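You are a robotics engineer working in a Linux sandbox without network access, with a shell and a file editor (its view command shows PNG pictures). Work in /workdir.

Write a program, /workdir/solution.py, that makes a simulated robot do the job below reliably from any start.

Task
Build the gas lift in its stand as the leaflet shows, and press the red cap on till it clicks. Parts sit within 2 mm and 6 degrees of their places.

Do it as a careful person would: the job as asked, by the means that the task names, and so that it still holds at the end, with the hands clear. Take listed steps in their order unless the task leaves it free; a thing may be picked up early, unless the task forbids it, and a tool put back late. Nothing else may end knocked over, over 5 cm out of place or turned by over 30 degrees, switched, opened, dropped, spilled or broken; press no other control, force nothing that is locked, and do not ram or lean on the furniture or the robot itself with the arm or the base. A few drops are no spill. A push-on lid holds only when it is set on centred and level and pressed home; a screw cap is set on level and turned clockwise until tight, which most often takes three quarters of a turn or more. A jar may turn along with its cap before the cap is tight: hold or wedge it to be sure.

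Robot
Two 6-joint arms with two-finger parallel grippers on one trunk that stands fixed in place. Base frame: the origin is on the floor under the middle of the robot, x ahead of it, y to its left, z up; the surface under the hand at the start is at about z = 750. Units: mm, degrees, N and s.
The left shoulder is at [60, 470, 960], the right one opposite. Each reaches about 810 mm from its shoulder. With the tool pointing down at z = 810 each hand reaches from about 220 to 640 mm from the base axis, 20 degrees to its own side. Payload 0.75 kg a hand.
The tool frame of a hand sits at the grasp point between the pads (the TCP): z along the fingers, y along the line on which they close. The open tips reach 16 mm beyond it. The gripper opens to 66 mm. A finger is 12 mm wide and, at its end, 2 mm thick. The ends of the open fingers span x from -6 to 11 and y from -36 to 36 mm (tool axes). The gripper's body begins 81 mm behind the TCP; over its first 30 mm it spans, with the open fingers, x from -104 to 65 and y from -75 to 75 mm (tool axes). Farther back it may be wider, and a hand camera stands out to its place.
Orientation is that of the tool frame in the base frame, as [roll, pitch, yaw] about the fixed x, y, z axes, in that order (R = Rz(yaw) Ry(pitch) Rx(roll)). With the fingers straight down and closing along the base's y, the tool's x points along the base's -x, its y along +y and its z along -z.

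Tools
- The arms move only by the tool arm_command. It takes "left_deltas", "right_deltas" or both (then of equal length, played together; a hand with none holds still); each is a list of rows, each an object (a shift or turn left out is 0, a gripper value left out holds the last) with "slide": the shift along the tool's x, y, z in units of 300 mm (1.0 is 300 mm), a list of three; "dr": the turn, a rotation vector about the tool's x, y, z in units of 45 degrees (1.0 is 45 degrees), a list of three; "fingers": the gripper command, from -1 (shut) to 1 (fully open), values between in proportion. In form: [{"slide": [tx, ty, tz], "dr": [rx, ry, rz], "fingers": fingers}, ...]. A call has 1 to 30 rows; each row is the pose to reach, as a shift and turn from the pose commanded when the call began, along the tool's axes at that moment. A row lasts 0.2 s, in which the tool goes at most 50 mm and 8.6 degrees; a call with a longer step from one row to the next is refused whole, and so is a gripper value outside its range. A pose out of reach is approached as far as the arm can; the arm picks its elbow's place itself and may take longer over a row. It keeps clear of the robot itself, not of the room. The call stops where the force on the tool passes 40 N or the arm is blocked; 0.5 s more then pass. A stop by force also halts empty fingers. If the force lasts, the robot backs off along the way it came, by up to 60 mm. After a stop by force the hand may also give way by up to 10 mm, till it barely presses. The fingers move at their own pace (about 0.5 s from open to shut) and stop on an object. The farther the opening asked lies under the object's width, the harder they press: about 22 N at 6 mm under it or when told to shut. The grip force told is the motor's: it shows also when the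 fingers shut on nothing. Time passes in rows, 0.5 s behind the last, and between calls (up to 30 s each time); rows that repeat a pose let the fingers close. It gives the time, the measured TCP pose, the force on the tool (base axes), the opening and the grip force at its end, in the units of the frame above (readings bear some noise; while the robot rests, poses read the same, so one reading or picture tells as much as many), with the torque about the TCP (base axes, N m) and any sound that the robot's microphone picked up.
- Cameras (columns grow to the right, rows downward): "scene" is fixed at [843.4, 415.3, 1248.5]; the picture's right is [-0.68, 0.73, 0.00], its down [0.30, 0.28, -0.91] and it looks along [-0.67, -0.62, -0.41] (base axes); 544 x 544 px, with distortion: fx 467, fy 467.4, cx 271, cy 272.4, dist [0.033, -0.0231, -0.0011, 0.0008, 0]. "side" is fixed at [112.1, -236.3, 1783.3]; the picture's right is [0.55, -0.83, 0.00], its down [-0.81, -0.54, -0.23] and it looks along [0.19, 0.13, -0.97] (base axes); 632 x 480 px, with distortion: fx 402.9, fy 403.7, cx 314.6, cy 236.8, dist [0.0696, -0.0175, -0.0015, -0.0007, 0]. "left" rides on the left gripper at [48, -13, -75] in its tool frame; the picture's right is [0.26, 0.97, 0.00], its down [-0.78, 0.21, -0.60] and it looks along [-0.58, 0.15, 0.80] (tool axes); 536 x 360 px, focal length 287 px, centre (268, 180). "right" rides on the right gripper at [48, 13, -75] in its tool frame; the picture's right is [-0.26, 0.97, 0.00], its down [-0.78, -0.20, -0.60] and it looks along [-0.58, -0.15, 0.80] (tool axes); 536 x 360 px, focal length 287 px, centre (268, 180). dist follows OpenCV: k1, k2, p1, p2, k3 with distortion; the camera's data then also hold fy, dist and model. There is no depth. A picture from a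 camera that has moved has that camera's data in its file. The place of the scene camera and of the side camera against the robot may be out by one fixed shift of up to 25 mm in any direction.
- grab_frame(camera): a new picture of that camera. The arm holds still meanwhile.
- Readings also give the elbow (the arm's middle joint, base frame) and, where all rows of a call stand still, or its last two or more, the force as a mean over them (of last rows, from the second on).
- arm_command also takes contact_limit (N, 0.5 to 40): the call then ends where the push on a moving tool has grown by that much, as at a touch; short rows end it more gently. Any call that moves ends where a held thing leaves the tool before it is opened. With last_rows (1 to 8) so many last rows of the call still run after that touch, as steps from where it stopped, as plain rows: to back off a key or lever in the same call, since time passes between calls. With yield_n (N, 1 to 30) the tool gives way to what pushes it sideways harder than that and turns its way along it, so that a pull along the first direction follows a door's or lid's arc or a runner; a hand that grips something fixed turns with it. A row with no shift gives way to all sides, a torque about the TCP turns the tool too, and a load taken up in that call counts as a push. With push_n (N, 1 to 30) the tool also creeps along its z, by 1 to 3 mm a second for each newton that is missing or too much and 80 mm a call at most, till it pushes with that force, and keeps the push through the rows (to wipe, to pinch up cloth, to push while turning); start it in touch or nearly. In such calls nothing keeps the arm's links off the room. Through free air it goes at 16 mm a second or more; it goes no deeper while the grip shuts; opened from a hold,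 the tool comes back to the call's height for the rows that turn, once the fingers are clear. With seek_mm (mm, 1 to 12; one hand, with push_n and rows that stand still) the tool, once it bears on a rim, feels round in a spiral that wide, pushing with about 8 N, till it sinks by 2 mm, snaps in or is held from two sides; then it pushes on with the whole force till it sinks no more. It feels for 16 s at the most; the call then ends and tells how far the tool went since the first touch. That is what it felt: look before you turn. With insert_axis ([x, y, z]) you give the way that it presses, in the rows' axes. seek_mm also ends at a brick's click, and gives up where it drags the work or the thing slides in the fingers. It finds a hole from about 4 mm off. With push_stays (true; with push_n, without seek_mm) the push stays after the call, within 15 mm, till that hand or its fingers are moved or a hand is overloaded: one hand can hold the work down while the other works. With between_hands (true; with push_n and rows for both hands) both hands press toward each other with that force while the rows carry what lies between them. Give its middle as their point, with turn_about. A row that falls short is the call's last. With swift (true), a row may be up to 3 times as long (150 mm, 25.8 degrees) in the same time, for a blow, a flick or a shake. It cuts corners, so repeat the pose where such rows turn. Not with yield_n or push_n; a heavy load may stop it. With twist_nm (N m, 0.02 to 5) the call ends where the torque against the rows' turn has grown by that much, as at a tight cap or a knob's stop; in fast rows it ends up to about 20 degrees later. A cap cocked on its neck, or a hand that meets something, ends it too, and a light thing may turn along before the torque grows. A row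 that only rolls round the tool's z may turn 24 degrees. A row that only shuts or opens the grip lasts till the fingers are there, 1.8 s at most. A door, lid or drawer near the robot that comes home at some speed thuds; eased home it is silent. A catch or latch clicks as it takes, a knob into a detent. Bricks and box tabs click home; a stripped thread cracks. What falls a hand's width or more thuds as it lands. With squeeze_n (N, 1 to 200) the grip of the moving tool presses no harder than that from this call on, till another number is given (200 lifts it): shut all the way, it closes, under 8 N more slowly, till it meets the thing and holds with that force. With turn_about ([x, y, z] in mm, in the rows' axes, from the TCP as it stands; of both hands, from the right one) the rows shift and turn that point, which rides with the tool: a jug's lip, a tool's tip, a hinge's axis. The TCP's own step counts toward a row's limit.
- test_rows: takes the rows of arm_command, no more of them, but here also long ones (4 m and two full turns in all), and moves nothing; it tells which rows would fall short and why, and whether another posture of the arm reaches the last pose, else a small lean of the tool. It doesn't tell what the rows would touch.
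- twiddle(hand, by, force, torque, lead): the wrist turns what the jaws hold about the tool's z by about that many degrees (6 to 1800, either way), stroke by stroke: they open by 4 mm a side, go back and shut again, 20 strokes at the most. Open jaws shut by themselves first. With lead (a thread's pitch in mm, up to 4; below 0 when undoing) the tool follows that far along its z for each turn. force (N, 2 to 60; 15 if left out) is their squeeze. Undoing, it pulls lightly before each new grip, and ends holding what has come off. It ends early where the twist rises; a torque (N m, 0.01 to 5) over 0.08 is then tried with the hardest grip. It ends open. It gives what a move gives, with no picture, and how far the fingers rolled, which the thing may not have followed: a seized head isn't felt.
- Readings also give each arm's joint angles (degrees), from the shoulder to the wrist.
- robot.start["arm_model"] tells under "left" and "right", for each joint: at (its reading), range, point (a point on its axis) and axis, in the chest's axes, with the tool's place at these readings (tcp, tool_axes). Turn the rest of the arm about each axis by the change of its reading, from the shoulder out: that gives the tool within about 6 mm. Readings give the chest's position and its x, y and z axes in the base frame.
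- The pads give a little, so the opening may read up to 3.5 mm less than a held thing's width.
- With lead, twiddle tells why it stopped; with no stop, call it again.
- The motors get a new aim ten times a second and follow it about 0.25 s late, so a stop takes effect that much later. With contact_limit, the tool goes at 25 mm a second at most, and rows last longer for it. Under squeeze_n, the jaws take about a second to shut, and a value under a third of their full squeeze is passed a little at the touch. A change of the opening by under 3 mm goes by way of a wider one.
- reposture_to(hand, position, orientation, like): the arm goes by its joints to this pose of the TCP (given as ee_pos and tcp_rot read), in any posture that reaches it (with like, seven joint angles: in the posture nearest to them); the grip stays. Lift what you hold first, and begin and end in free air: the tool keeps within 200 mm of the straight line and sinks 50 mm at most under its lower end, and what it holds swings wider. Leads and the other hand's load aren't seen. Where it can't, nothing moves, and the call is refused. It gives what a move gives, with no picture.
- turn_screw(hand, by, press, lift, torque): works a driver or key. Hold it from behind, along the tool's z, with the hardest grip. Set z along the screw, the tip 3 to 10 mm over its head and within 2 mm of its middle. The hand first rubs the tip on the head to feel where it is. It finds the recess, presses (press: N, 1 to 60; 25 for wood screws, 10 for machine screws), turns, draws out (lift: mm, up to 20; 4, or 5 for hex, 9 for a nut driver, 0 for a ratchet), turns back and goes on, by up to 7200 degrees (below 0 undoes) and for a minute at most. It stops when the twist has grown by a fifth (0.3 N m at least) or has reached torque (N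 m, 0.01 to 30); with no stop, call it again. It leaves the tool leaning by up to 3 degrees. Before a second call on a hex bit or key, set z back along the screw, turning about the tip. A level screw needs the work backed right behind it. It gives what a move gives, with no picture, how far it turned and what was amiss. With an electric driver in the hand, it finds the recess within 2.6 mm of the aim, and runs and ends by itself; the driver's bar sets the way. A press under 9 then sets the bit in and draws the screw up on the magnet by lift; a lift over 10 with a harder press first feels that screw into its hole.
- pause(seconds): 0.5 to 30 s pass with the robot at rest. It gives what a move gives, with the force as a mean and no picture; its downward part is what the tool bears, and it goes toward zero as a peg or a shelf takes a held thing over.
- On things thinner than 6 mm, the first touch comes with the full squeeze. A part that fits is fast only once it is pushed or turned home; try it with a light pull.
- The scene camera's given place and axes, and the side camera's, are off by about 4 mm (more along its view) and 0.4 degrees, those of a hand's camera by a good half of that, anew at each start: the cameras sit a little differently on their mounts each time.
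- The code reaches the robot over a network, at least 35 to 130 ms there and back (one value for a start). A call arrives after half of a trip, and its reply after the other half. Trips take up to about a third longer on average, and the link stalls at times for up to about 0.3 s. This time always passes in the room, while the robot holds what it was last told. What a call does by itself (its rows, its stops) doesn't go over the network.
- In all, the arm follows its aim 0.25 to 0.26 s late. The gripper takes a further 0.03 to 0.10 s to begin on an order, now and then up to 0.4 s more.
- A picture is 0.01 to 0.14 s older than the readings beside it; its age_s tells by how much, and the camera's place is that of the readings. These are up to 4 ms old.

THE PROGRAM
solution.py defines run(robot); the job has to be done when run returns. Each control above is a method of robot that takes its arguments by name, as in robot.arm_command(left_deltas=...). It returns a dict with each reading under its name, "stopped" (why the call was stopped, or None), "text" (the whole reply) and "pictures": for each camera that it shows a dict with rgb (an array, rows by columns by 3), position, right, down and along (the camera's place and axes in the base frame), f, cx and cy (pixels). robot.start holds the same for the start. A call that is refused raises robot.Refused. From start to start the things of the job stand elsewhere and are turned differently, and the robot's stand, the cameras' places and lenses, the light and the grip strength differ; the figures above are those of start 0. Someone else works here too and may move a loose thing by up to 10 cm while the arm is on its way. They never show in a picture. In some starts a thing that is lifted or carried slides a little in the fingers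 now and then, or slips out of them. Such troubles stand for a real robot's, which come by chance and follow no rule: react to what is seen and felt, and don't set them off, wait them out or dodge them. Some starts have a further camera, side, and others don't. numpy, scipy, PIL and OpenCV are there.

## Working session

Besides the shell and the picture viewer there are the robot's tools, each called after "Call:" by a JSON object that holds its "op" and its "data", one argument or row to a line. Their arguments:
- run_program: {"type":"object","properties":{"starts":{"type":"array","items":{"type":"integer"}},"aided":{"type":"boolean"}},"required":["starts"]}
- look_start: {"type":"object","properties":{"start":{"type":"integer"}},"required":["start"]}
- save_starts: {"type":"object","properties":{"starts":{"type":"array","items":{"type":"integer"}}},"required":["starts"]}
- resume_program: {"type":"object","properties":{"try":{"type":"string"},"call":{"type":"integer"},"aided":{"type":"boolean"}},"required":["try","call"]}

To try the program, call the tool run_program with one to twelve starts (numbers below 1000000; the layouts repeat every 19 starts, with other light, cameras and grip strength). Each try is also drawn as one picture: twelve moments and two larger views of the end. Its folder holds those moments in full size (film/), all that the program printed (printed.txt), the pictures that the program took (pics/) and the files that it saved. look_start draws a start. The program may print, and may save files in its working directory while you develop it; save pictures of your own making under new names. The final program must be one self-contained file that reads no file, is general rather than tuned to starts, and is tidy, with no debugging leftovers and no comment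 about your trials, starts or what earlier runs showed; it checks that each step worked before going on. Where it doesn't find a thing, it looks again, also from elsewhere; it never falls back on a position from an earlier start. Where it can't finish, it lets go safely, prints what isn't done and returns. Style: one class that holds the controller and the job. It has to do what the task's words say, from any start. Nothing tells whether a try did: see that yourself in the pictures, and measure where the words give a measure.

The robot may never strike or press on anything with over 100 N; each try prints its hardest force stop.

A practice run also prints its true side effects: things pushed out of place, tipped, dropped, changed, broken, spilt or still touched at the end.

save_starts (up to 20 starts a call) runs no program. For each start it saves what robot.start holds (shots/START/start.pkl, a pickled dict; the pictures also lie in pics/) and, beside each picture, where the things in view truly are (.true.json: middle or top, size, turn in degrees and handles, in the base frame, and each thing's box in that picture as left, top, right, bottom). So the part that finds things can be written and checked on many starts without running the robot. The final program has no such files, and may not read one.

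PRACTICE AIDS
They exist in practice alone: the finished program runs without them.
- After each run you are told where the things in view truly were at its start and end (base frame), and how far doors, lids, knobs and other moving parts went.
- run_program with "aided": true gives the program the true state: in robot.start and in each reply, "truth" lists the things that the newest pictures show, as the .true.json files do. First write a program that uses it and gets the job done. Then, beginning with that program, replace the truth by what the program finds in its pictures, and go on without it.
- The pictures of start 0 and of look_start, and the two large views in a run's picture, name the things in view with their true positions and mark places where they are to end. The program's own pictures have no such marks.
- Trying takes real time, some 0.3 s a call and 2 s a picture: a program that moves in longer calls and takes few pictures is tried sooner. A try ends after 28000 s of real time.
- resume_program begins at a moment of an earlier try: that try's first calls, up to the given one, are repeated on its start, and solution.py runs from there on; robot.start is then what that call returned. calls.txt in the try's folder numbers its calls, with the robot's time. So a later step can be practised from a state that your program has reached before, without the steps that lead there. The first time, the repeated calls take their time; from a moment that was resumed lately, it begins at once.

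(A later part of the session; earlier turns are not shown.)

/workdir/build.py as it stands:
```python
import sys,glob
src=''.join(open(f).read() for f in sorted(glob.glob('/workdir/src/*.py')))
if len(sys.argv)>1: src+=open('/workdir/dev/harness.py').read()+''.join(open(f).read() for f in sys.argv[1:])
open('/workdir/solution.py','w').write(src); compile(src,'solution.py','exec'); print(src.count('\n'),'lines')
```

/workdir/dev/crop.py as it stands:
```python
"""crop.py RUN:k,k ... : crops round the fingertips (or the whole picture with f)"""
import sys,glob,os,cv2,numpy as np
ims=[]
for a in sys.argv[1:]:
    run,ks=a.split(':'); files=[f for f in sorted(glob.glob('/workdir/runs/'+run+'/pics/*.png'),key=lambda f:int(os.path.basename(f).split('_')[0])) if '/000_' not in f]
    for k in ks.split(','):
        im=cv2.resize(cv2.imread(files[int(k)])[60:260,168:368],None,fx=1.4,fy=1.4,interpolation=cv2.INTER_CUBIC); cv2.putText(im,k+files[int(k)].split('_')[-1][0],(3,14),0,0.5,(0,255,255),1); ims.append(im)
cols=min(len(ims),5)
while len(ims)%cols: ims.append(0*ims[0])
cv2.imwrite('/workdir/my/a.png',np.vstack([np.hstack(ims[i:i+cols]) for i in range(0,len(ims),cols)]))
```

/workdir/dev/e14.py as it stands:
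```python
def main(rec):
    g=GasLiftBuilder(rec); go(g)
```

Call:
{"op": "run_program", "data": {
  "starts": [71231,71232,71233,71234,71235,71236,71237,71238]
}}

```text
start 71231: the program ran to its end; ended at 1323 s after 647 calls; force stops 0; side effects: none; picture: runs/041_start71231/film.png
truly, at the start (base frame, mm): gas lift stand middle [323.0, 171.0, 771.0], turned -89.0 degrees; gas cylinder middle [335.0, -50.0, 851.0], turned -93.0 degrees; rubber buffer middle [286.0, -232.0, 770.0], turned -16.0 degrees; bearing washer middle [248.0, -101.0, 771.0], turned -93.0 degrees; ball cage middle [244.0, -165.0, 772.0], turned -93.0 degrees; bearing washer middle [241.0, -230.0, 771.0], turned -93.0 degrees; outer tube middle [205.0, -372.0, 775.0], turned -3.0 degrees; retaining cap middle [277.0, 21.0, 761.0], turned 5.0 degrees; tension knob middle [614.0, -389.0, 846.0], turned to 720.0 degrees (shut 0.0, open 2160.0); gas lift leaflet middle [620.0, 40.0, 963.0], turned -90.0 degrees; screw middle [486.0, 274.0, 821.0], turned -90.0 degrees; gas lift column middle [696.0, -384.0, 1078.0], slid to 100.0 (shut 0.0, open 100.0); gas lift parts board middle [291.0, -138.0, 766.0], turned -93.0 degrees; rocking housing middle [669.0, -385.0, 809.0], turned to -0.0 degrees (shut 0.0, open 12.0); height lever middle [689.0, -592.0, 800.0], turned to -0.0 degrees (shut 0.0, open 10.0); tilt mechanism middle [680.0, -385.0, 773.0], turned -86.0 degrees
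truly, at the end (base frame, mm): gas lift stand middle [323.0, 171.0, 771.0], turned -89.0 degrees; gas cylinder middle [323.0, 172.0, 855.0], turned -60.0 degrees; rubber buffer middle [323.0, 171.0, 884.0], turned -41.0 degrees; bearing washer middle [322.0, 172.0, 917.0], turned -149.0 degrees; ball cage middle [323.0, 172.0, 921.0], turned -140.0 degrees; bearing washer middle [323.0, 172.0, 924.0], turned -140.0 degrees; outer tube middle [322.0, 171.0, 867.0], turned 43.0 degrees; retaining cap middle [323.0, 172.0, 940.0], turned -6.0 degrees; gas lift column middle [696.0, -384.0, 1078.0], slid to 100.0 (shut 0.0, open 100.0); screw middle [486.0, 274.0, 821.0], turned -90.0 degrees; tension knob middle [614.0, -389.0, 846.0], turned to 720.0 degrees (shut 0.0, open 2160.0); cross-head screwdriver middle [516.0, 450.0, 764.0], turned -95.0 degrees
truly, parts that move: tension knob turns from 0 (shut) to 2160 (open) degrees: 720 at the start, 720 to 720 on the way, 720 at the end; gas lift column slides from 0 (shut) to 100 (open) mm: 100 at the start, 100 to 100 on the way, 100 at the end; rocking housing turns from 0 (shut) to 12 (open) degrees: -0 at the start, -0 to -0 on the way, -0 at the end; height lever turns from 0 (shut) to 10 (open) degrees: -0 at the start, -0 to -0 on the way, -0 at the end
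Trouble: neither hand can deal with the outer tube.
Trouble: the outer tube slipped out of the fingers.
Trouble: neither hand can deal with the outer tube.
The gas lift is built and its cap has clicked.

start 71232: the program ran to its end; ended at 928 s after 509 calls; force stops 0; side effects: none; picture: runs/041_start71232/film.png
truly, at the start (base frame, mm): gas lift stand middle [431.0, 173.0, 771.0], turned 84.0 degrees; gas cylinder middle [440.0, -50.0, 851.0], turned -90.0 degrees; rubber buffer middle [319.0, 117.0, 758.0], turned -134.0 degrees; bearing washer middle [355.0, -105.0, 771.0], turned -90.0 degrees; ball cage middle [355.0, -170.0, 772.0], turned -90.0 degrees; bearing washer middle [355.0, -235.0, 771.0], turned -90.0 degrees; outer tube middle [356.0, -333.0, 813.0], turned 31.0 degrees; retaining cap middle [303.0, -16.0, 759.0], turned 43.0 degrees; screw middle [586.0, 274.0, 821.0], turned -90.0 degrees; gas lift parts board middle [400.0, -140.0, 766.0], turned -90.0 degrees; gas lift leaflet middle [720.0, 40.0, 963.0], turned -90.0 degrees
truly, at the end (base frame, mm): gas lift stand middle [431.0, 173.0, 771.0], turned 84.0 degrees; gas cylinder middle [430.0, 173.0, 855.0], turned -41.0 degrees; rubber buffer middle [430.0, 173.0, 884.0], turned -164.0 degrees; bearing washer middle [430.0, 174.0, 917.0], turned -129.0 degrees; ball cage middle [430.0, 174.0, 921.0], turned -122.0 degrees; bearing washer middle [430.0, 174.0, 924.0], turned -122.0 degrees; outer tube middle [431.0, 173.0, 867.0], turned 68.0 degrees; retaining cap middle [430.0, 173.0, 940.0], turned 50.0 degrees; screw middle [586.0, 274.0, 821.0], turned -90.0 degrees; gas lift column middle [796.0, -384.0, 1078.0], slid to 100.0 (shut 0.0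, open 100.0)
truly, parts that move: gas lift column slides from 0 (shut) to 100 (open) mm: 100 at the start, 100 to 100 on the way, 100 at the end; tension knob turns from 0 (shut) to 2160 (open) degrees: 720 at the start, 720 to 720 on the way, 720 at the end; spares carton back bottom flap turns from 90 (shut) to 0 (open) degrees: 0 at the start, 0 to 0 on the way, 0 at the end; rocking housing turns from 0 (shut) to 12 (open) degrees: -0 at the start, -0 to -0 on the way, -0 at the end
Trouble: the outer tube slipped out of the fingers.
The gas lift is built and its cap has clicked.

start 71233: the program ran to its end; ended at 740 s after 405 calls; force stops 0; side effects: none; picture: runs/041_start71233/film.png
truly, at the start (base frame, mm): gas lift stand middle [298.0, 247.0, 771.0], turned 36.0 degrees; gas cylinder middle [384.0, 74.0, 851.0], turned -95.0 degrees; rubber buffer middle [367.0, -41.0, 770.0], turned 46.0 degrees; bearing washer middle [295.0, 27.0, 771.0], turned -95.0 degrees; ball cage middle [289.0, -38.0, 772.0], turned -95.0 degrees; bearing washer middle [283.0, -103.0, 771.0], turned -95.0 degrees; outer tube middle [383.0, -130.0, 825.0], turned -104.0 degrees; retaining cap middle [379.0, -220.0, 759.0], turned -147.0 degrees; gas lift parts board middle [337.0, -12.0, 766.0], turned -95.0 degrees; screw middle [536.0, 374.0, 821.0], turned -90.0 degrees; gas lift leaflet middle [670.0, 140.0, 963.0], turned -90.0 degrees; tension knob middle [664.0, -289.0, 846.0], turned to 720.0 degrees (shut 0.0, open 2160.0); flat screwdriver middle [718.0, -92.0, 764.0], turned 6.0 degrees
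truly, at the end (base frame, mm): gas lift stand middle [298.0, 247.0, 771.0], turned 36.0 degrees; gas cylinder middle [297.0, 247.0, 855.0], turned -83.0 degrees; rubber buffer middle [297.0, 247.0, 884.0], turned -5.0 degrees; bearing washer middle [298.0, 247.0, 917.0], turned -69.0 degrees; ball cage middle [298.0, 247.0, 921.0], turned -23.0 degrees; bearing washer middle [298.0, 247.0, 924.0], turned -153.0 degrees; outer tube middle [297.0, 247.0, 867.0], turned -103.0 degrees; retaining cap middle [297.0, 247.0, 940.0], turned -110.0 degrees
truly, parts that move: tension knob turns from 0 (shut) to 2160 (open) degrees: 720 at the start, 720 to 720 on the way, 720 at the end; rocking housing turns from 0 (shut) to 12 (open) degrees: -0 at the start, -0 to -0 on the way, -0 at the end; height lever turns from 0 (shut) to 10 (open) degrees: -0 at the start, -0 to -0 on the way, -0 at the end; gas lift column slides from 0 (shut) to 100 (open) mm: 100 at the start, 100 to 100 on the way, 100 at the end
The gas lift is built and its cap has clicked.

start 71234: the program ran to its end; ended at 969 s after 539 calls; force stops 0; side effects: none; picture: runs/041_start71234/film.png
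truly, at the start (base frame, mm): gas lift stand middle [448.0, 207.0, 771.0], turned 111.0 degrees; gas cylinder middle [507.0, -10.0, 851.0], turned -92.0 degrees; rubber buffer middle [477.0, 50.0, 764.0], turned 79.0 degrees; bearing washer middle [420.0, -61.0, 771.0], turned -92.0 degrees; ball cage middle [417.0, -126.0, 772.0], turned -92.0 degrees; bearing washer middle [414.0, -191.0, 771.0], turned -92.0 degrees; outer tube middle [417.0, -339.0, 774.0], turned 179.0 degrees; retaining cap middle [391.0, 73.0, 759.0], turned -155.0 degrees; gas lift parts board middle [463.0, -98.0, 766.0], turned -92.0 degrees
truly, at the end (base frame, mm): gas lift stand middle [448.0, 207.0, 771.0], turned 111.0 degrees; gas cylinder middle [448.0, 207.0, 855.0], turned -44.0 degrees; rubber buffer middle [447.0, 207.0, 884.0], turned 74.0 degrees; bearing washer middle [448.0, 207.0, 917.0], turned -149.0 degrees; ball cage middle [448.0, 207.0, 921.0], turned -135.0 degrees; bearing washer middle [448.0, 207.0, 924.0], turned 15.0 degrees; outer tube middle [447.0, 207.0, 867.0], turned -34.0 degrees; retaining cap middle [448.0, 207.0, 940.0], turned -143.0 degrees; screw middle [636.0, 324.0, 821.0], turned -90.0 degrees
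truly, parts that move: tension knob turns from 0 (shut) to 2160 (open) degrees: 720 at the start, 720 to 720 on the way, 720 at the end; rocking housing turns from 0 (shut) to 12 (open) degrees: -0 at the start, -0 to -0 on the way, -0 at the end; height lever turns from 0 (shut) to 10 (open) degrees: -0 at the start, -0 to -0 on the way, -0 at the end; gas lift column slides from 0 (shut) to 100 (open) mm: 100 at the start, 100 to 100 on the way, 100 at the end; spares carton back bottom flap turns from 90 (shut) to 0 (open) degrees: 0 at the start, 0 to 0 on the way, 0 at the end
Trouble: the rubber buffer won't go on.
The gas lift is built and its cap has clicked.

start 71235: the program ran to its end; ended at 981 s after 495 calls; force stops 0; side effects: none; picture: runs/041_start71235/film.png
truly, at the start (base frame, mm): gas lift stand middle [448.0, 95.0, 771.0], turned -101.0 degrees; gas cylinder middle [511.0, -95.0, 851.0], turned -92.0 degrees; rubber buffer middle [355.0, -346.0, 758.0], turned 10.0 degrees; bearing washer middle [425.0, -148.0, 771.0], turned -92.0 degrees; ball cage middle [423.0, -213.0, 772.0], turned -92.0 degrees; bearing washer middle [421.0, -278.0, 771.0], turned -92.0 degrees; outer tube middle [422.0, -81.0, 825.0], turned 57.0 degrees; retaining cap middle [494.0, -24.0, 761.0], turned 172.0 degrees; gas lift parts board middle [469.0, -184.0, 766.0], turned -92.0 degrees; screw middle [636.0, 224.0, 821.0], turned -90.0 degrees; gas lift leaflet middle [770.0, -10.0, 963.0], turned -90.0 degrees
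truly, at the end (base frame, mm): gas lift stand middle [448.0, 95.0, 771.0], turned -101.0 degrees; gas cylinder middle [448.0, 94.0, 855.0], turned -54.0 degrees; rubber buffer middle [448.0, 94.0, 884.0], turned 59.0 degrees; bearing washer middle [448.0, 94.0, 917.0], turned -115.0 degrees; ball cage middle [448.0, 94.0, 921.0], turned -108.0 degrees; bearing washer middle [448.0, 94.0, 924.0], turned 178.0 degrees; outer tube middle [448.0, 94.0, 867.0], turned 80.0 degrees; retaining cap middle [448.0, 94.0, 940.0], turned -179.0 degrees
truly, parts that move: tension knob turns from 0 (shut) to 2160 (open) degrees: 720 at the start, 720 to 720 on the way, 720 at the end; spares carton back bottom flap turns from 90 (shut) to 0 (open) degrees: 0 at the start, 0 to 0 on the way, 0 at the end; rocking housing turns from 0 (shut) to 12 (open) degrees: -0 at the start, -0 to -0 on the way, -0 at the end
The gas lift is built and its cap has clicked.

start 71236: the program ran to its end; ended at 971 s after 504 calls; force stops 0; side effects: none; picture: runs/041_start71236/film.png
truly, at the start (base frame, mm): gas lift stand middle [363.0, 167.0, 771.0], turned 56.0 degrees; gas cylinder middle [456.0, 3.0, 851.0], turned -90.0 degrees; rubber buffer middle [323.0, -139.0, 758.0], turned 66.0 degrees; bearing washer middle [371.0, -52.0, 771.0], turned -90.0 degrees; ball cage middle [372.0, -117.0, 772.0], turned -90.0 degrees; bearing washer middle [372.0, -182.0, 771.0], turned -90.0 degrees; outer tube middle [482.0, -335.0, 775.0], turned 2.0 degrees; retaining cap middle [351.0, -285.0, 759.0], turned -92.0 degrees; gas lift parts board middle [417.0, -87.0, 766.0], turned -90.0 degrees; screw middle [586.0, 324.0, 821.0], turned -90.0 degrees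; gas lift leaflet middle [720.0, 90.0, 963.0], turned -90.0 degrees; tension knob middle [714.0, -339.0, 846.0], turned to 720.0 degrees (shut 0.0, open 2160.0); chair seat middle [778.0, 132.0, 790.0], turned -90.0 degrees; flat screwdriver middle [768.0, -142.0, 764.0], turned 6.0 degrees
truly, at the end (base frame, mm): gas lift stand middle [363.0, 167.0, 771.0], turned 56.0 degrees; gas cylinder middle [363.0, 167.0, 855.0], turned -103.0 degrees; rubber buffer middle [362.0, 166.0, 884.0], turned 119.0 degrees; bearing washer middle [363.0, 167.0, 917.0], turned -156.0 degrees; ball cage middle [362.0, 167.0, 921.0], turned -2.0 degrees; bearing washer middle [363.0, 167.0, 924.0], turned 9.0 degrees; outer tube middle [362.0, 166.0, 867.0], turned -162.0 degrees; retaining cap middle [363.0, 167.0, 940.0], turned -39.0 degrees; screw middle [586.0, 324.0, 821.0], turned -90.0 degrees
truly, parts that move: tension knob turns from 0 (shut) to 2160 (open) degrees: 720 at the start, 720 to 720 on the way, 720 at the end; rocking housing turns from 0 (shut) to 12 (open) degrees: -0 at the start, -0 to -0 on the way, -0 at the end; height lever turns from 0 (shut) to 10 (open) degrees: -0 at the start, -0 to -0 on the way, -0 at the end; gas lift column slides from 0 (shut) to 100 (open) mm: 100 at the start, 100 to 100 on the way, 100 at the end
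Trouble: the outer tube isn't where it was.
The gas lift is built and its cap has clicked.

start 71237: the program ran to its end; ended at 841 s after 449 calls; force stops 0; side effects: none; picture: runs/041_start71237/film.png
truly, at the start (base frame, mm): gas lift stand middle [317.0, 139.0, 771.0], turned -15.0 degrees; gas cylinder middle [379.0, -14.0, 851.0], turned -87.0 degrees; rubber buffer middle [433.0, 113.0, 758.0], turned -76.0 degrees; bearing washer middle [297.0, -73.0, 771.0], turned -87.0 degrees; ball cage middle [301.0, -138.0, 772.0], turned -87.0 degrees; bearing washer middle [304.0, -203.0, 771.0], turned -87.0 degrees; outer tube middle [418.0, -313.0, 813.0], turned -58.0 degrees; retaining cap middle [254.0, -221.0, 759.0], turned 141.0 degrees; gas lift parts board middle [344.0, -106.0, 766.0], turned -87.0 degrees; tension knob middle [664.0, -389.0, 846.0], turned to 720.0 degrees (shut 0.0, open 2160.0); flat screwdriver middle [718.0, -192.0, 764.0], turned 6.0 degrees; screw middle [536.0, 274.0, 821.0], turned -90.0 degrees; gas lift leaflet middle [670.0, 40.0, 963.0], turned -90.0 degrees; gas lift column middle [746.0, -384.0, 1078.0], slid to 100.0 (shut 0.0, open 100.0); rocking housing middle [719.0, -385.0, 809.0], turned to -0.0 degrees (shut 0.0, open 12.0)
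truly, at the end (base frame, mm): gas lift stand middle [317.0, 139.0, 771.0], turned -15.0 degrees; gas cylinder middle [317.0, 139.0, 855.0], turned -85.0 degrees; rubber buffer middle [316.0, 139.0, 884.0], turned -54.0 degrees; bearing washer middle [317.0, 139.0, 917.0], turned -4.0 degrees; ball cage middle [317.0, 139.0, 921.0], turned -145.0 degrees; bearing washer middle [317.0, 139.0, 924.0], turned 91.0 degrees; outer tube middle [316.0, 139.0, 867.0], turned -44.0 degrees; retaining cap middle [317.0, 139.0, 940.0], turned 143.0 degrees; gas lift column middle [746.0, -384.0, 1078.0], slid to 100.0 (shut 0.0, open 100.0); screw middle [536.0, 274.0, 821.0], turned -90.0 degrees; cross-head screwdriver middle [566.0, 450.0, 764.0], turned -95.0 degrees; tension knob middle [664.0, -389.0, 846.0], turned to 720.0 degrees (shut 0.0, open 2160.0)
truly, parts that move: tension knob turns from 0 (shut) to 2160 (open) degrees: 720 at the start, 720 to 720 on the way, 720 at the end; gas lift column slides from 0 (shut) to 100 (open) mm: 100 at the start, 100 to 100 on the way, 100 at the end; rocking housing turns from 0 (shut) to 12 (open) degrees: -0 at the start, -0 to -0 on the way, -0 at the end; height lever turns from 0 (shut) to 10 (open) degrees: -0 at the start, -0 to -0 on the way, -0 at the end
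Trouble: the red cap isn't where it was.
The gas lift is built and its cap has clicked.

start 71238: the program ran to its end; ended at 825 s after 445 calls; force stops 0; side effects: none; picture: runs/041_start71238/film.png
truly, at the start (base frame, mm): gas lift stand middle [361.0, 172.0, 771.0], turned 161.0 degrees; gas cylinder middle [405.0, -64.0, 851.0], turned -95.0 degrees; rubber buffer middle [367.0, 25.0, 758.0], turned 118.0 degrees; bearing washer middle [315.0, -111.0, 771.0], turned -95.0 degrees; ball cage middle [310.0, -176.0, 772.0], turned -95.0 degrees; bearing washer middle [304.0, -240.0, 771.0], turned -95.0 degrees; outer tube middle [397.0, -153.0, 825.0], turned -95.0 degrees; retaining cap middle [348.0, -29.0, 771.0], turned -136.0 degrees; gas lift parts board middle [357.0, -150.0, 766.0], turned -95.0 degrees; screw middle [536.0, 274.0, 821.0], turned -90.0 degrees; gas lift leaflet middle [670.0, 40.0, 963.0], turned -90.0 degrees; flat screwdriver middle [718.0, -192.0, 764.0], turned 6.0 degrees; chair seat middle [728.0, 82.0, 790.0], turned -90.0 degrees
truly, at the end (base frame, mm): gas lift stand middle [361.0, 172.0, 771.0], turned 161.0 degrees; gas cylinder middle [360.0, 172.0, 855.0], turned -122.0 degrees; rubber buffer middle [360.0, 172.0, 884.0], turned 140.0 degrees; bearing washer middle [360.0, 172.0, 917.0], turned 1.0 degrees; ball cage middle [360.0, 172.0, 921.0], turned -16.0 degrees; bearing washer middle [360.0, 172.0, 924.0], turned 100.0 degrees; outer tube middle [359.0, 172.0, 867.0], turned -47.0 degrees; retaining cap middle [360.0, 172.0, 940.0], turned -123.0 degrees; gas lift column middle [746.0, -384.0, 1078.0], slid to 100.0 (shut 0.0, open 100.0); screw middle [536.0, 274.0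, 821.0], turned -90.0 degrees; tension knob middle [664.0, -389.0, 846.0], turned to 720.0 degrees (shut 0.0, open 2160.0); cross-head screwdriver middle [566.0, 450.0, 764.0], turned -95.0 degrees
truly, parts that move: gas lift column slides from 0 (shut) to 100 (open) mm: 100 at the start, 100 to 100 on the way, 100 at the end; tension knob turns from 0 (shut) to 2160 (open) degrees: 720 at the start, 720 to 720 on the way, 720 at the end; rocking housing turns from 0 (shut) to 12 (open) degrees: -0 at the start, -0 to -0 on the way, -0 at the end
The gas lift is built and its cap has clicked.
```

```bash
cd /workdir; ls runs/041_start71234/pics/*.png | wc -l; python dev/crop.py 041_start71234:$(seq -s, 32 55) 2>&1 | tail -2; python -c "
import cv2; a=cv2.imread('my/a.png'); print(a.shape); s=1300/a.shape[1]; cv2.imwrite('my/a.png',cv2.resize(a,None,fx=s,fy=s,interpolation=cv2.INTER_AREA))"
```

```text
118
(1400, 1400, 3)
```

View /workdir/my/a.png

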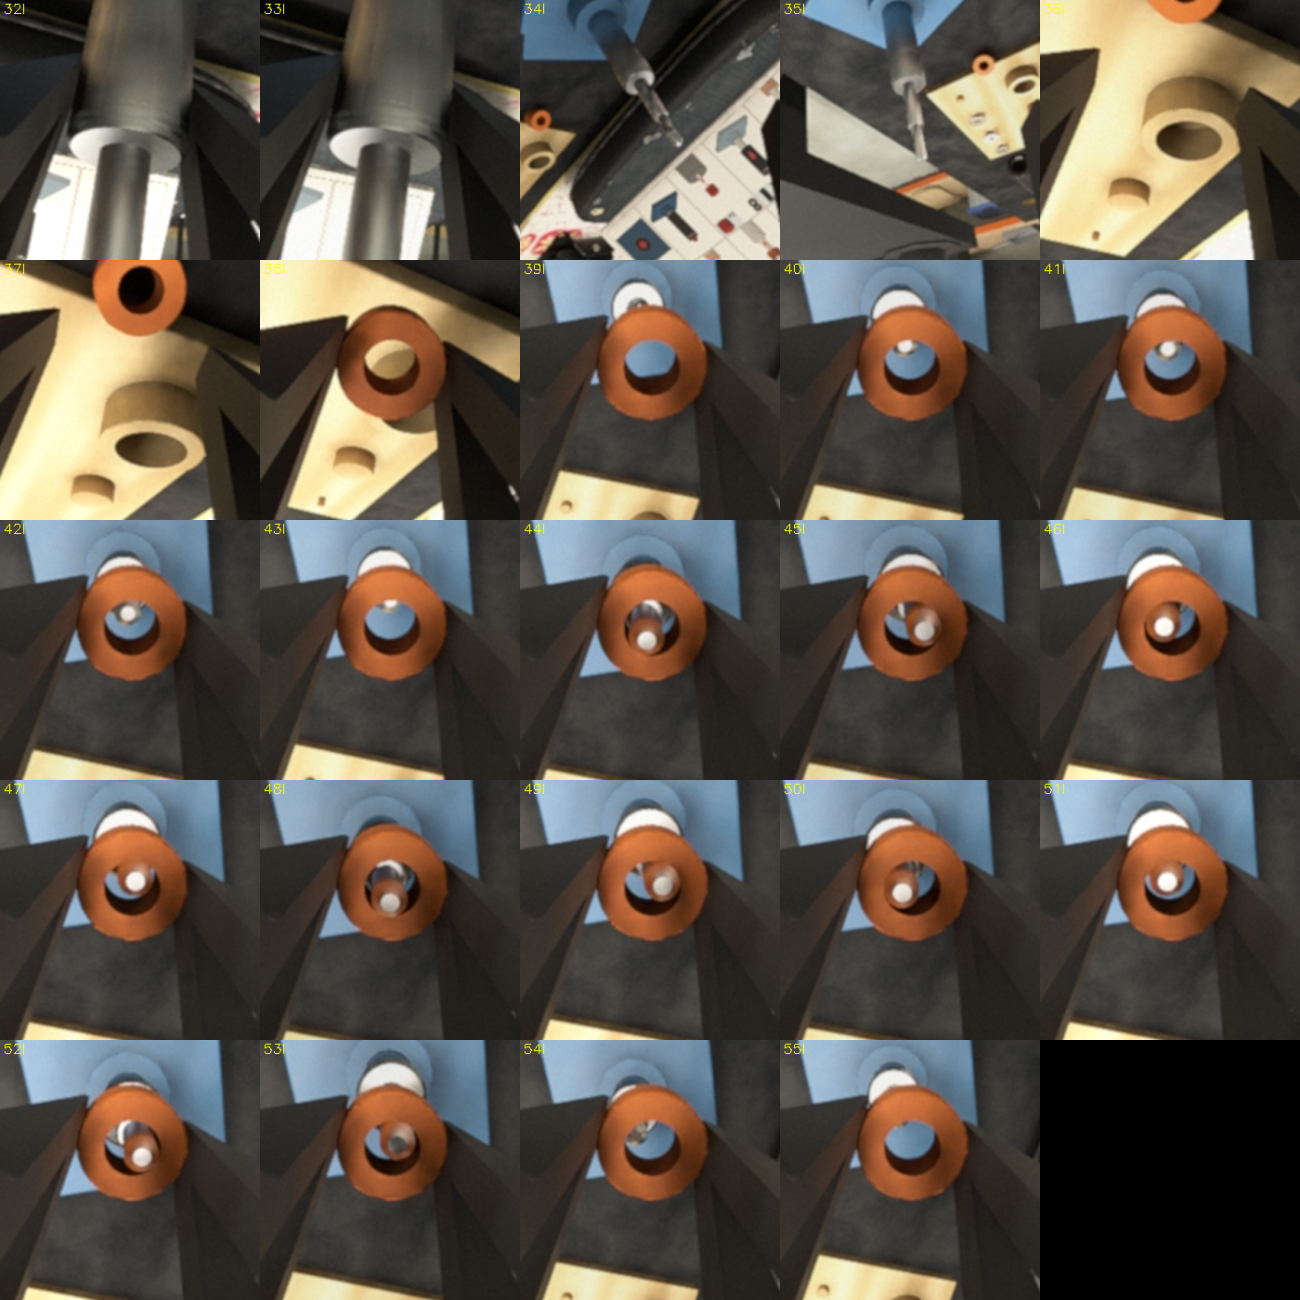

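Call:
{"op": "run_program", "data": {
  "starts": [71239,71240,71241,71242,71243,71244,71245,71246]
}}

```text
start 71239: the program ran to its end; ended at 936 s after 484 calls; force stops 0; side effects: none; picture: runs/042_start71239/film.png
truly, at the start (base frame, mm): gas lift stand middle [418.0, 70.0, 771.0], turned 89.0 degrees; gas cylinder middle [508.0, -82.0, 851.0], turned -89.0 degrees; rubber buffer middle [523.0, -2.0, 758.0], turned -101.0 degrees; bearing washer middle [424.0, -139.0, 771.0], turned -89.0 degrees; ball cage middle [425.0, -204.0, 772.0], turned -89.0 degrees; bearing washer middle [426.0, -269.0, 771.0], turned -89.0 degrees; outer tube middle [489.0, -211.0, 825.0], turned -159.0 degrees; retaining cap middle [420.0, -361.0, 759.0], turned -123.0 degrees; gas lift parts board middle [469.0, -173.0, 766.0], turned -89.0 degrees; screw middle [636.0, 224.0, 821.0], turned -90.0 degrees
truly, at the end (base frame, mm): gas lift stand middle [418.0, 70.0, 771.0], turned 89.0 degrees; gas cylinder middle [418.0, 70.0, 855.0], turned -84.0 degrees; rubber buffer middle [418.0, 69.0, 884.0], turned -95.0 degrees; bearing washer middle [419.0, 70.0, 917.0], turned 6.0 degrees; ball cage middle [419.0, 70.0, 921.0], turned -21.0 degrees; bearing washer middle [419.0, 70.0, 924.0], turned -120.0 degrees; outer tube middle [418.0, 70.0, 867.0], turned -130.0 degrees; retaining cap middle [418.0, 70.0, 940.0], turned 164.0 degrees
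truly, parts that move: tension knob turns from 0 (shut) to 2160 (open) degrees: 720 at the start, 720 to 720 on the way, 720 at the end; rocking housing turns from 0 (shut) to 12 (open) degrees: -0 at the start, -0 to -0 on the way, -0 at the end; gas lift column slides from 0 (shut) to 100 (open) mm: 100 at the start, 100 to 100 on the way, 100 at the end
Trouble: the stand isn't where it was.
Trouble: the stand isn't where it was.
The gas lift is built and its cap has clicked.

start 71240: the program ran to its end; ended at 898 s after 457 calls; force stops 0; side effects: none; picture: runs/042_start71240/film.png
truly, at the start (base frame, mm): gas lift stand middle [425.0, 71.0, 771.0], turned -137.0 degrees; gas cylinder middle [502.0, -143.0, 851.0], turned -89.0 degrees; rubber buffer middle [463.0, -87.0, 764.0], turned -83.0 degrees; bearing washer middle [418.0, -199.0, 771.0], turned -89.0 degrees; ball cage middle [419.0, -264.0, 772.0], turned -89.0 degrees; bearing washer middle [420.0, -329.0, 771.0], turned -89.0 degrees; outer tube middle [465.0, -410.0, 813.0], turned -96.0 degrees; retaining cap middle [340.0, -142.0, 759.0], turned 17.0 degrees; screw middle [636.0, 174.0, 821.0], turned -90.0 degrees; gas lift parts board middle [464.0, -234.0, 766.0], turned -89.0 degrees; gas lift leaflet middle [770.0, -60.0, 963.0], turned -90.0 degrees
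truly, at the end (base frame, mm): gas lift stand middle [425.0, 71.0, 771.0], turned -137.0 degrees; gas cylinder middle [426.0, 70.0, 855.0], turned -97.0 degrees; rubber buffer middle [426.0, 69.0, 884.0], turned -84.0 degrees; bearing washer middle [425.0, 70.0, 917.0], turned 53.0 degrees; ball cage middle [425.0, 70.0, 921.0], turned 83.0 degrees; bearing washer middle [425.0, 70.0, 924.0], turned 115.0 degrees; outer tube middle [425.0, 70.0, 867.0], turned -51.0 degrees; retaining cap middle [426.0, 70.0, 940.0], turned 38.0 degrees
truly, parts that move: tension knob turns from 0 (shut) to 2160 (open) degrees: 720 at the start, 720 to 720 on the way, 720 at the end; rocking housing turns from 0 (shut) to 12 (open) degrees: -0 at the start, -0 to -0 on the way, -0 at the end
Trouble: the outer tube slipped out of the fingers.
The gas lift is built and its cap has clicked.

start 71241: the program ran to its end; ended at 712 s after 370 calls; force stops 0; side effects: none; picture: runs/042_start71241/film.png
truly, at the start (base frame, mm): gas lift stand middle [289.0, 82.0, 771.0], turned 9.0 degrees; gas cylinder middle [340.0, -150.0, 851.0], turned -90.0 degrees; rubber buffer middle [245.0, -399.0, 758.0], turned -20.0 degrees; bearing washer middle [255.0, -205.0, 771.0], turned -90.0 degrees; ball cage middle [255.0, -270.0, 772.0], turned -90.0 degrees; bearing washer middle [255.0, -335.0, 771.0], turned -90.0 degrees; outer tube middle [291.0, -55.0, 813.0], turned 72.0 degrees; retaining cap middle [207.0, -240.0, 759.0], turned -140.0 degrees; gas lift parts board middle [300.0, -240.0, 766.0], turned -90.0 degrees; gas lift column middle [696.0, -484.0, 1078.0], slid to 100.0 (shut 0.0, open 100.0); screw middle [486.0, 174.0, 821.0],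 turned -90.0 degrees; tension knob middle [614.0, -489.0, 846.0], turned to 720.0 degrees (shut 0.0, open 2160.0); gas lift leaflet middle [620.0, -60.0, 963.0], turned -90.0 degrees; flat screwdriver middle [668.0, -292.0, 764.0], turned 6.0 degrees; rocking housing middle [669.0, -485.0, 809.0], turned to -0.0 degrees (shut 0.0, open 12.0); chair seat middle [678.0, -18.0, 790.0], turned -90.0 degrees
truly, at the end (base frame, mm): gas lift stand middle [289.0, 82.0, 771.0], turned 9.0 degrees; gas cylinder middle [289.0, 81.0, 855.0], turned -62.0 degrees; rubber buffer middle [289.0, 81.0, 884.0], turned 129.0 degrees; bearing washer middle [289.0, 82.0, 917.0], turned 147.0 degrees; ball cage middle [289.0, 82.0, 921.0], turned 165.0 degrees; bearing washer middle [290.0, 82.0, 924.0], turned 154.0 degrees; outer tube middle [289.0, 81.0, 867.0], turned 79.0 degrees; retaining cap middle [289.0, 81.0, 940.0], turned 126.0 degrees; gas lift column middle [696.0, -484.0, 1078.0], slid to 100.0 (shut 0.0, open 100.0); tension knob middle [614.0, -489.0, 846.0], turned to 720.0 degrees (shut 0.0, open 2160.0); cross-head screwdriver middle [516.0, 350.0, 764.0], turned -95.0 degrees
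truly, parts that move: gas lift column slides from 0 (shut) to 100 (open) mm: 100 at the start, 100 to 100 on the way, 100 at the end; tension knob turns from 0 (shut) to 2160 (open) degrees: 720 at the start, 720 to 720 on the way, 720 at the end; rocking housing turns from 0 (shut) to 12 (open) degrees: -0 at the start, -0 to -0 on the way, -0 at the end
The gas lift is built and its cap has clicked.

start 71242: the program ran to its end; ended at 793 s after 436 calls; force stops 0; side effects: none; picture: runs/042_start71242/film.png
truly, at the start (base frame, mm): gas lift stand middle [425.0, 225.0, 771.0], turned -82.0 degrees; gas cylinder middle [425.0, -13.0, 851.0], turned -90.0 degrees; rubber buffer middle [373.0, -3.0, 770.0], turned 18.0 degrees; bearing washer middle [340.0, -68.0, 771.0], turned -90.0 degrees; ball cage middle [340.0, -133.0, 772.0], turned -90.0 degrees; bearing washer middle [340.0, -198.0, 771.0], turned -90.0 degrees; outer tube middle [514.0, -303.0, 775.0], turned 34.0 degrees; retaining cap middle [336.0, 72.0, 759.0], turned 54.0 degrees; gas lift parts board middle [385.0, -103.0, 766.0], turned -90.0 degrees; screw middle [586.0, 324.0, 821.0], turned -90.0 degrees; gas lift leaflet middle [720.0, 90.0, 963.0], turned -90.0 degrees
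truly, at the end (base frame, mm): gas lift stand middle [425.0, 225.0, 771.0], turned -82.0 degrees; gas cylinder middle [424.0, 225.0, 855.0], turned -40.0 degrees; rubber buffer middle [424.0, 225.0, 884.0], turned 73.0 degrees; bearing washer middle [424.0, 225.0, 917.0], turned 13.0 degrees; ball cage middle [424.0, 225.0, 921.0], turned 11.0 degrees; bearing washer middle [424.0, 225.0, 924.0], turned 23.0 degrees; outer tube middle [423.0, 225.0, 867.0], turned 102.0 degrees; retaining cap middle [424.0, 225.0, 940.0], turned 78.0 degrees
truly, parts that move: tension knob turns from 0 (shut) to 2160 (open) degrees: 720 at the start, 720 to 720 on the way, 720 at the end; gas lift column slides from 0 (shut) to 100 (open) mm: 100 at the start, 100 to 100 on the way, 100 at the end; rocking housing turns from 0 (shut) to 12 (open) degrees: -0 at the start, -0 to -0 on the way, -0 at the end; height lever turns from 0 (shut) to 10 (open) degrees: -0 at the start, -0 to -0 on the way, -0 at the end; spares carton back bottom flap turns from 90 (shut) to 0 (open) degrees: 0 at the start, 0 to 0 on the way, 0 at the end
The gas lift is built and its cap has clicked.

start 71243: the program ran to its end; ended at 799 s after 440 calls; force stops 0; side effects: none; picture: runs/042_start71243/film.png
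truly, at the start (base frame, mm): gas lift stand middle [441.0, 235.0, 771.0], turned -134.0 degrees; gas cylinder middle [490.0, 50.0, 851.0], turned -90.0 degrees; rubber buffer middle [344.0, -33.0, 758.0], turned -61.0 degrees; bearing washer middle [405.0, -5.0, 771.0], turned -90.0 degrees; ball cage middle [405.0, -70.0, 772.0], turned -90.0 degrees; bearing washer middle [405.0, -135.0, 771.0], turned -90.0 degrees; outer tube middle [484.0, -231.0, 813.0], turned -142.0 degrees; retaining cap middle [354.0, -131.0, 759.0], turned -43.0 degrees; gas lift parts board middle [450.0, -40.0, 766.0], turned -90.0 degrees
truly, at the end (base frame, mm): gas lift stand middle [441.0, 235.0, 771.0], turned -134.0 degrees; gas cylinder middle [441.0, 234.0, 855.0], turned -60.0 degrees; rubber buffer middle [442.0, 234.0, 884.0], turned 28.0 degrees; bearing washer middle [441.0, 234.0, 917.0], turned -8.0 degrees; ball cage middle [441.0, 234.0, 921.0], turned -144.0 degrees; bearing washer middle [441.0, 234.0, 924.0], turned -114.0 degrees; outer tube middle [441.0, 233.0, 867.0], turned -90.0 degrees; retaining cap middle [441.0, 234.0, 940.0], turned 15.0 degrees; screw middle [636.0, 374.0, 821.0], turned -90.0 degrees
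truly, parts that move: tension knob turns from 0 (shut) to 2160 (open) degrees: 720 at the start, 720 to 720 on the way, 720 at the end; gas lift column slides from 0 (shut) to 100 (open) mm: 100 at the start, 100 to 100 on the way, 100 at the end; rocking housing turns from 0 (shut) to 12 (open) degrees: -0 at the start, -0 to -0 on the way, -0 at the end; height lever turns from 0 (shut) to 10 (open) degrees: -0 at the start, -0 to -0 on the way, -0 at the end
The gas lift is built and its cap has clicked.

start 71244: the program ran to its end; ended at 676 s after 370 calls; force stops 0; side effects: none; picture: runs/042_start71244/film.png
truly, at the start (base frame, mm): gas lift stand middle [363.0, -4.0, 771.0], turned 174.0 degrees; gas cylinder middle [376.0, -137.0, 851.0], turned -89.0 degrees; rubber buffer middle [251.0, -17.0, 758.0], turned 134.0 degrees; bearing washer middle [292.0, -193.0, 771.0], turned -89.0 degrees; ball cage middle [293.0, -258.0, 772.0], turned -89.0 degrees; bearing washer middle [294.0, -323.0, 771.0], turned -89.0 degrees; outer tube middle [393.0, -192.0, 825.0], turned 178.0 degrees; retaining cap middle [408.0, -259.0, 771.0], turned -7.0 degrees; gas lift parts board middle [337.0, -228.0, 766.0], turned -89.0 degrees; screw middle [536.0, 174.0, 821.0], turned -90.0 degrees; gas lift leaflet middle [670.0, -60.0, 963.0], turned -90.0 degrees; flat screwdriver middle [718.0, -292.0, 764.0], turned 6.0 degrees; tension knob middle [664.0, -489.0, 846.0], turned to 720.0 degrees (shut 0.0, open 2160.0)
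truly, at the end (base frame, mm): gas lift stand middle [363.0, -4.0, 771.0], turned 174.0 degrees; gas cylinder middle [364.0, -4.0, 855.0], turned -98.0 degrees; rubber buffer middle [364.0, -4.0, 884.0], turned 27.0 degrees; bearing washer middle [363.0, -4.0, 917.0], turned -33.0 degrees; ball cage middle [363.0, -4.0, 921.0], turned -38.0 degrees; bearing washer middle [363.0, -4.0, 924.0], turned -170.0 degrees; outer tube middle [364.0, -5.0, 867.0], turned 168.0 degrees; retaining cap middle [364.0, -4.0, 940.0], turned 61.0 degrees; gas lift column middle [746.0, -484.0, 1078.0], slid to 100.0 (shut 0.0, open 100.0); tension knob middle [664.0, -489.0, 846.0], turned to 720.0 degrees (shut 0.0, open 2160.0); cross-head screwdriver middle [566.0, 350.0, 764.0], turned -95.0 degrees
truly, parts that move: tension knob turns from 0 (shut) to 2160 (open) degrees: 720 at the start, 720 to 720 on the way, 720 at the end; rocking housing turns from 0 (shut) to 12 (open) degrees: -0 at the start, -0 to -0 on the way, -0 at the end; height lever turns from 0 (shut) to 10 (open) degrees: -0 at the start, -0 to -0 on the way, -0 at the end; gas lift column slides from 0 (shut) to 100 (open) mm: 100 at the start, 100 to 100 on the way, 100 at the end
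The gas lift is built and its cap has clicked.

start 71245: the program ran to its end; ended at 798 s after 436 calls; force stops 0; side effects: none; picture: runs/042_start71245/film.png
truly, at the start (base frame, mm): gas lift stand middle [313.0, 231.0, 771.0], turned 92.0 degrees; gas cylinder middle [387.0, 3.0, 851.0], turned -89.0 degrees; rubber buffer middle [282.0, 36.0, 770.0], turned 128.0 degrees; bearing washer middle [303.0, -53.0, 771.0], turned -89.0 degrees; ball cage middle [303.0, -118.0, 772.0], turned -89.0 degrees; bearing washer middle [304.0, -183.0, 771.0], turned -89.0 degrees; outer tube middle [413.0, -263.0, 813.0], turned -23.0 degrees; retaining cap middle [391.0, -131.0, 771.0], turned 97.0 degrees; gas lift parts board middle [348.0, -88.0, 766.0], turned -89.0 degrees; screw middle [536.0, 324.0, 821.0], turned -90.0 degrees; gas lift leaflet middle [670.0, 90.0, 963.0], turned -90.0 degrees
truly, at the end (base frame, mm): gas lift stand middle [313.0, 231.0, 771.0], turned 92.0 degrees; gas cylinder middle [313.0, 231.0, 855.0], turned -74.0 degrees; rubber buffer middle [313.0, 231.0, 884.0], turned 155.0 degrees; bearing washer middle [313.0, 232.0, 917.0], turned 2.0 degrees; ball cage middle [313.0, 231.0, 921.0], turned -135.0 degrees; bearing washer middle [313.0, 232.0, 924.0], turned -128.0 degrees; outer tube middle [313.0, 231.0, 867.0], turned 45.0 degrees; retaining cap middle [313.0, 231.0, 940.0], turned 127.0 degrees; screw middle [536.0, 324.0, 821.0], turned -90.0 degrees; gas lift column middle [746.0, -334.0, 1078.0], slid to 100.0 (shut 0.0, open 100.0); tension knob middle [664.0, -339.0, 846.0], turned to 720.0 degrees (shut 0.0, open 2160.0); cross-head screwdriver middle [566.0, 500.0, 764.0], turned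 -95.0 degrees
truly, parts that move: gas lift column slides from 0 (shut) to 100 (open) mm: 100 at the start, 100 to 100 on the way, 100 at the end; tension knob turns from 0 (shut) to 2160 (open) degrees: 720 at the start, 720 to 720 on the way, 720 at the end; rocking housing turns from 0 (shut) to 12 (open) degrees: -0 at the start, -0 to -0 on the way, -0 at the end; height lever turns from 0 (shut) to 10 (open) degrees: -0 at the start, -0 to -0 on the way, -0 at the end
The gas lift is built and its cap has clicked.

start 71246: the program ran to its end; ended at 791 s after 420 calls; force stops 0; side effects: none; picture: runs/042_start71246/film.png
truly, at the start (base frame, mm): gas lift stand middle [369.0, 228.0, 771.0], turned 3.0 degrees; gas cylinder middle [365.0, 12.0, 851.0], turned -85.0 degrees; rubber buffer middle [332.0, 112.0, 758.0], turned 141.0 degrees; bearing washer middle [286.0, -51.0, 771.0], turned -85.0 degrees; ball cage middle [292.0, -116.0, 772.0], turned -85.0 degrees; bearing washer middle [298.0, -180.0, 771.0], turned -85.0 degrees; outer tube middle [356.0, -112.0, 825.0], turned -107.0 degrees; retaining cap middle [365.0, -277.0, 759.0], turned -110.0 degrees; screw middle [536.0, 324.0, 821.0], turned -90.0 degrees; gas lift parts board middle [334.0, -82.0, 766.0], turned -85.0 degrees; screw middle [663.0, 317.0, 821.0], turned -90.0 degrees; gas lift leaflet middle [670.0, 90.0, 963.0], turned -90.0 degrees; screw middle [640.0, 469.0, 769.0], turned -159.0 degrees; screw middle [642.0, 475.0, 766.0], turned -45.0 degrees; cross-head screwdriver middle [566.0, 500.0, 764.0], turned -95.0 degrees; screw middle [656.0, 474.0, 766.0], turned -141.0 degrees
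truly, at the end (base frame, mm): gas lift stand middle [369.0, 228.0, 771.0], turned 3.0 degrees; gas cylinder middle [368.0, 228.0, 855.0], turned -68.0 degrees; rubber buffer middle [368.0, 228.0, 884.0], turned 152.0 degrees; bearing washer middle [369.0, 229.0, 917.0], turned -9.0 degrees; ball cage middle [369.0, 229.0, 921.0], turned 21.0 degrees; bearing washer middle [368.0, 228.0, 924.0], turned -55.0 degrees; outer tube middle [367.0, 228.0, 867.0], turned -113.0 degrees; retaining cap middle [368.0, 228.0, 940.0], turned -64.0 degrees; screw middle [536.0, 324.0, 821.0], turned -90.0 degrees; gas lift column middle [746.0, -334.0, 1078.0], slid to 100.0 (shut 0.0, open 100.0); tension knob middle [664.0, -339.0, 846.0], turned to 720.0 degrees (shut 0.0, open 2160.0); cross-head screwdriver middle [566.0, 500.0, 764.0], turned -95.0 degrees
truly, parts that move: gas lift column slides from 0 (shut) to 100 (open) mm: 100 at the start, 100 to 100 on the way, 100 at the end; tension knob turns from 0 (shut) to 2160 (open) degrees: 720 at the start, 720 to 720 on the way, 720 at the end; rocking housing turns from 0 (shut) to 12 (open) degrees: -0 at the start, -0 to -0 on the way, -0 at the end; height lever turns from 0 (shut) to 10 (open) degrees: -0 at the start, -0 to -0 on the way, -0 at the end
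The gas lift is built and its cap has clicked.
```

```bash
cd /workdir; cmp solution.py my/final_v2.py; python build.py dev/spy.py dev/e14.py
```

```text
1782 lines
```

Call:
{"op": "run_program", "data": {
  "starts": [71234,71239,6014],
  "aided": true
}}

```text
start 71234: the program ran to its end; ended at 873 s after 462 calls; force stops 0; side effects: none; picture: runs/043_start71234/film.png
truly, at the start (base frame, mm): gas lift stand middle [448.0, 207.0, 771.0], turned 111.0 degrees; gas cylinder middle [507.0, -10.0, 851.0], turned -92.0 degrees; rubber buffer middle [477.0, 50.0, 764.0], turned 79.0 degrees; bearing washer middle [420.0, -61.0, 771.0], turned -92.0 degrees; ball cage middle [417.0, -126.0, 772.0], turned -92.0 degrees; bearing washer middle [414.0, -191.0, 771.0], turned -92.0 degrees; outer tube middle [417.0, -339.0, 774.0], turned 179.0 degrees; retaining cap middle [391.0, 73.0, 759.0], turned -155.0 degrees; gas lift parts board middle [463.0, -98.0, 766.0], turned -92.0 degrees
truly, at the end (base frame, mm): gas lift stand middle [448.0, 207.0, 771.0], turned 111.0 degrees; gas cylinder middle [448.0, 207.0, 855.0], turned -119.0 degrees; rubber buffer middle [448.0, 207.0, 884.0], turned 86.0 degrees; bearing washer middle [447.0, 208.0, 917.0], turned -150.0 degrees; ball cage middle [447.0, 208.0, 921.0], turned -145.0 degrees; bearing washer middle [447.0, 208.0, 924.0], turned 5.0 degrees; outer tube middle [448.0, 207.0, 867.0], turned -29.0 degrees; retaining cap middle [448.0, 207.0, 940.0], turned -140.0 degrees; screw middle [636.0, 324.0, 821.0], turned -90.0 degrees
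truly, parts that move: tension knob turns from 0 (shut) to 2160 (open) degrees: 720 at the start, 720 to 720 on the way, 720 at the end; gas lift column slides from 0 (shut) to 100 (open) mm: 100 at the start, 100 to 100 on the way, 100 at the end; rocking housing turns from 0 (shut) to 12 (open) degrees: -0 at the start, -0 to -0 on the way, -0 at the end; height lever turns from 0 (shut) to 10 (open) degrees: -0 at the start, -0 to -0 on the way, -0 at the end; spares carton back bottom flap turns from 90 (shut) to 0 (open) degrees: 0 at the start, 0 to 0 on the way, 0 at the end
The gas lift is built and its cap has clicked.

start 71239: the program ran to its end; ended at 942 s after 470 calls; force stops 0; side effects: none; picture: runs/043_start71239/film.png
truly, at the start (base frame, mm): gas lift stand middle [418.0, 70.0, 771.0], turned 89.0 degrees; gas cylinder middle [508.0, -82.0, 851.0], turned -89.0 degrees; rubber buffer middle [523.0, -2.0, 758.0], turned -101.0 degrees; bearing washer middle [424.0, -139.0, 771.0], turned -89.0 degrees; ball cage middle [425.0, -204.0, 772.0], turned -89.0 degrees; bearing washer middle [426.0, -269.0, 771.0], turned -89.0 degrees; outer tube middle [489.0, -211.0, 825.0], turned -159.0 degrees; retaining cap middle [420.0, -361.0, 759.0], turned -123.0 degrees; gas lift parts board middle [469.0, -173.0, 766.0], turned -89.0 degrees; screw middle [636.0, 224.0, 821.0], turned -90.0 degrees
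truly, at the end (base frame, mm): gas lift stand middle [418.0, 70.0, 771.0], turned 89.0 degrees; gas cylinder middle [418.0, 70.0, 855.0], turned -83.0 degrees; rubber buffer middle [418.0, 69.0, 884.0], turned -55.0 degrees; bearing washer middle [418.0, 70.0, 917.0], turned 15.0 degrees; ball cage middle [418.0, 70.0, 921.0], turned -15.0 degrees; bearing washer middle [418.0, 70.0, 924.0], turned -105.0 degrees; outer tube middle [418.0, 69.0, 867.0], turned -124.0 degrees; retaining cap middle [418.0, 70.0, 940.0], turned -139.0 degrees
truly, parts that move: tension knob turns from 0 (shut) to 2160 (open) degrees: 720 at the start, 720 to 720 on the way, 720 at the end; rocking housing turns from 0 (shut) to 12 (open) degrees: -0 at the start, -0 to -0 on the way, -0 at the end; height lever turns from 0 (shut) to 10 (open) degrees: -0 at the start, -0 to -0 on the way, -0 at the end; gas lift column slides from 0 (shut) to 100 (open) mm: 100 at the start, 100 to 100 on the way, 100 at the end
Trouble: the rubber buffer isn't where it was.
Trouble: the stand isn't where it was.
The gas lift is built and its cap has clicked.

start 6014: the program ran to its end; ended at 716 s after 381 calls; force stops 0; side effects: none; picture: runs/043_start6014/film.png
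truly, at the start (base frame, mm): gas lift stand middle [289.0, 82.0, 771.0], turned 9.0 degrees; gas cylinder middle [340.0, -150.0, 851.0], turned -90.0 degrees; rubber buffer middle [245.0, -399.0, 758.0], turned -20.0 degrees; bearing washer middle [255.0, -205.0, 771.0], turned -90.0 degrees; ball cage middle [255.0, -270.0, 772.0], turned -90.0 degrees; bearing washer middle [255.0, -335.0, 771.0], turned -90.0 degrees; outer tube middle [291.0, -55.0, 813.0], turned 72.0 degrees; retaining cap middle [207.0, -240.0, 759.0], turned -140.0 degrees; screw middle [486.0, 174.0, 821.0], turned -90.0 degrees; gas lift leaflet middle [620.0, -60.0, 963.0], turned -90.0 degrees; tension knob middle [614.0, -489.0, 846.0], turned to 720.0 degrees (shut 0.0, open 2160.0); gas lift column middle [696.0, -484.0, 1078.0], slid to 100.0 (shut 0.0, open 100.0); gas lift parts board middle [300.0, -240.0, 766.0], turned -90.0 degrees; chair seat middle [678.0, -18.0, 790.0], turned -90.0 degrees; rocking housing middle [669.0, -485.0, 809.0], turned to -0.0 degrees (shut 0.0, open 12.0); flat screwdriver middle [668.0, -292.0, 764.0], turned 6.0 degrees
truly, at the end (base frame, mm): gas lift stand middle [289.0, 82.0, 771.0], turned 9.0 degrees; gas cylinder middle [289.0, 82.0, 855.0], turned -62.0 degrees; rubber buffer middle [289.0, 81.0, 884.0], turned 123.0 degrees; bearing washer middle [289.0, 82.0, 917.0], turned 142.0 degrees; ball cage middle [289.0, 82.0, 921.0], turned 165.0 degrees; bearing washer middle [289.0, 82.0, 924.0], turned 154.0 degrees; outer tube middle [289.0, 81.0, 867.0], turned 78.0 degrees; retaining cap middle [289.0, 82.0, 940.0], turned 124.0 degrees; gas lift column middle [696.0, -484.0, 1078.0], slid to 100.0 (shut 0.0, open 100.0);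 tension knob middle [614.0, -489.0, 846.0], turned to 720.0 degrees (shut 0.0, open 2160.0); cross-head screwdriver middle [516.0, 350.0, 764.0], turned -95.0 degrees; screw middle [576.0, 370.0, 770.0], turned 172.0 degrees
truly, parts that move: tension knob turns from 0 (shut) to 2160 (open) degrees: 720 at the start, 720 to 720 on the way, 720 at the end; gas lift column slides from 0 (shut) to 100 (open) mm: 100 at the start, 100 to 100 on the way, 100 at the end; rocking housing turns from 0 (shut) to 12 (open) degrees: -0 at the start, -0 to -0 on the way, -0 at the end
The gas lift is built and its cap has clicked.
```

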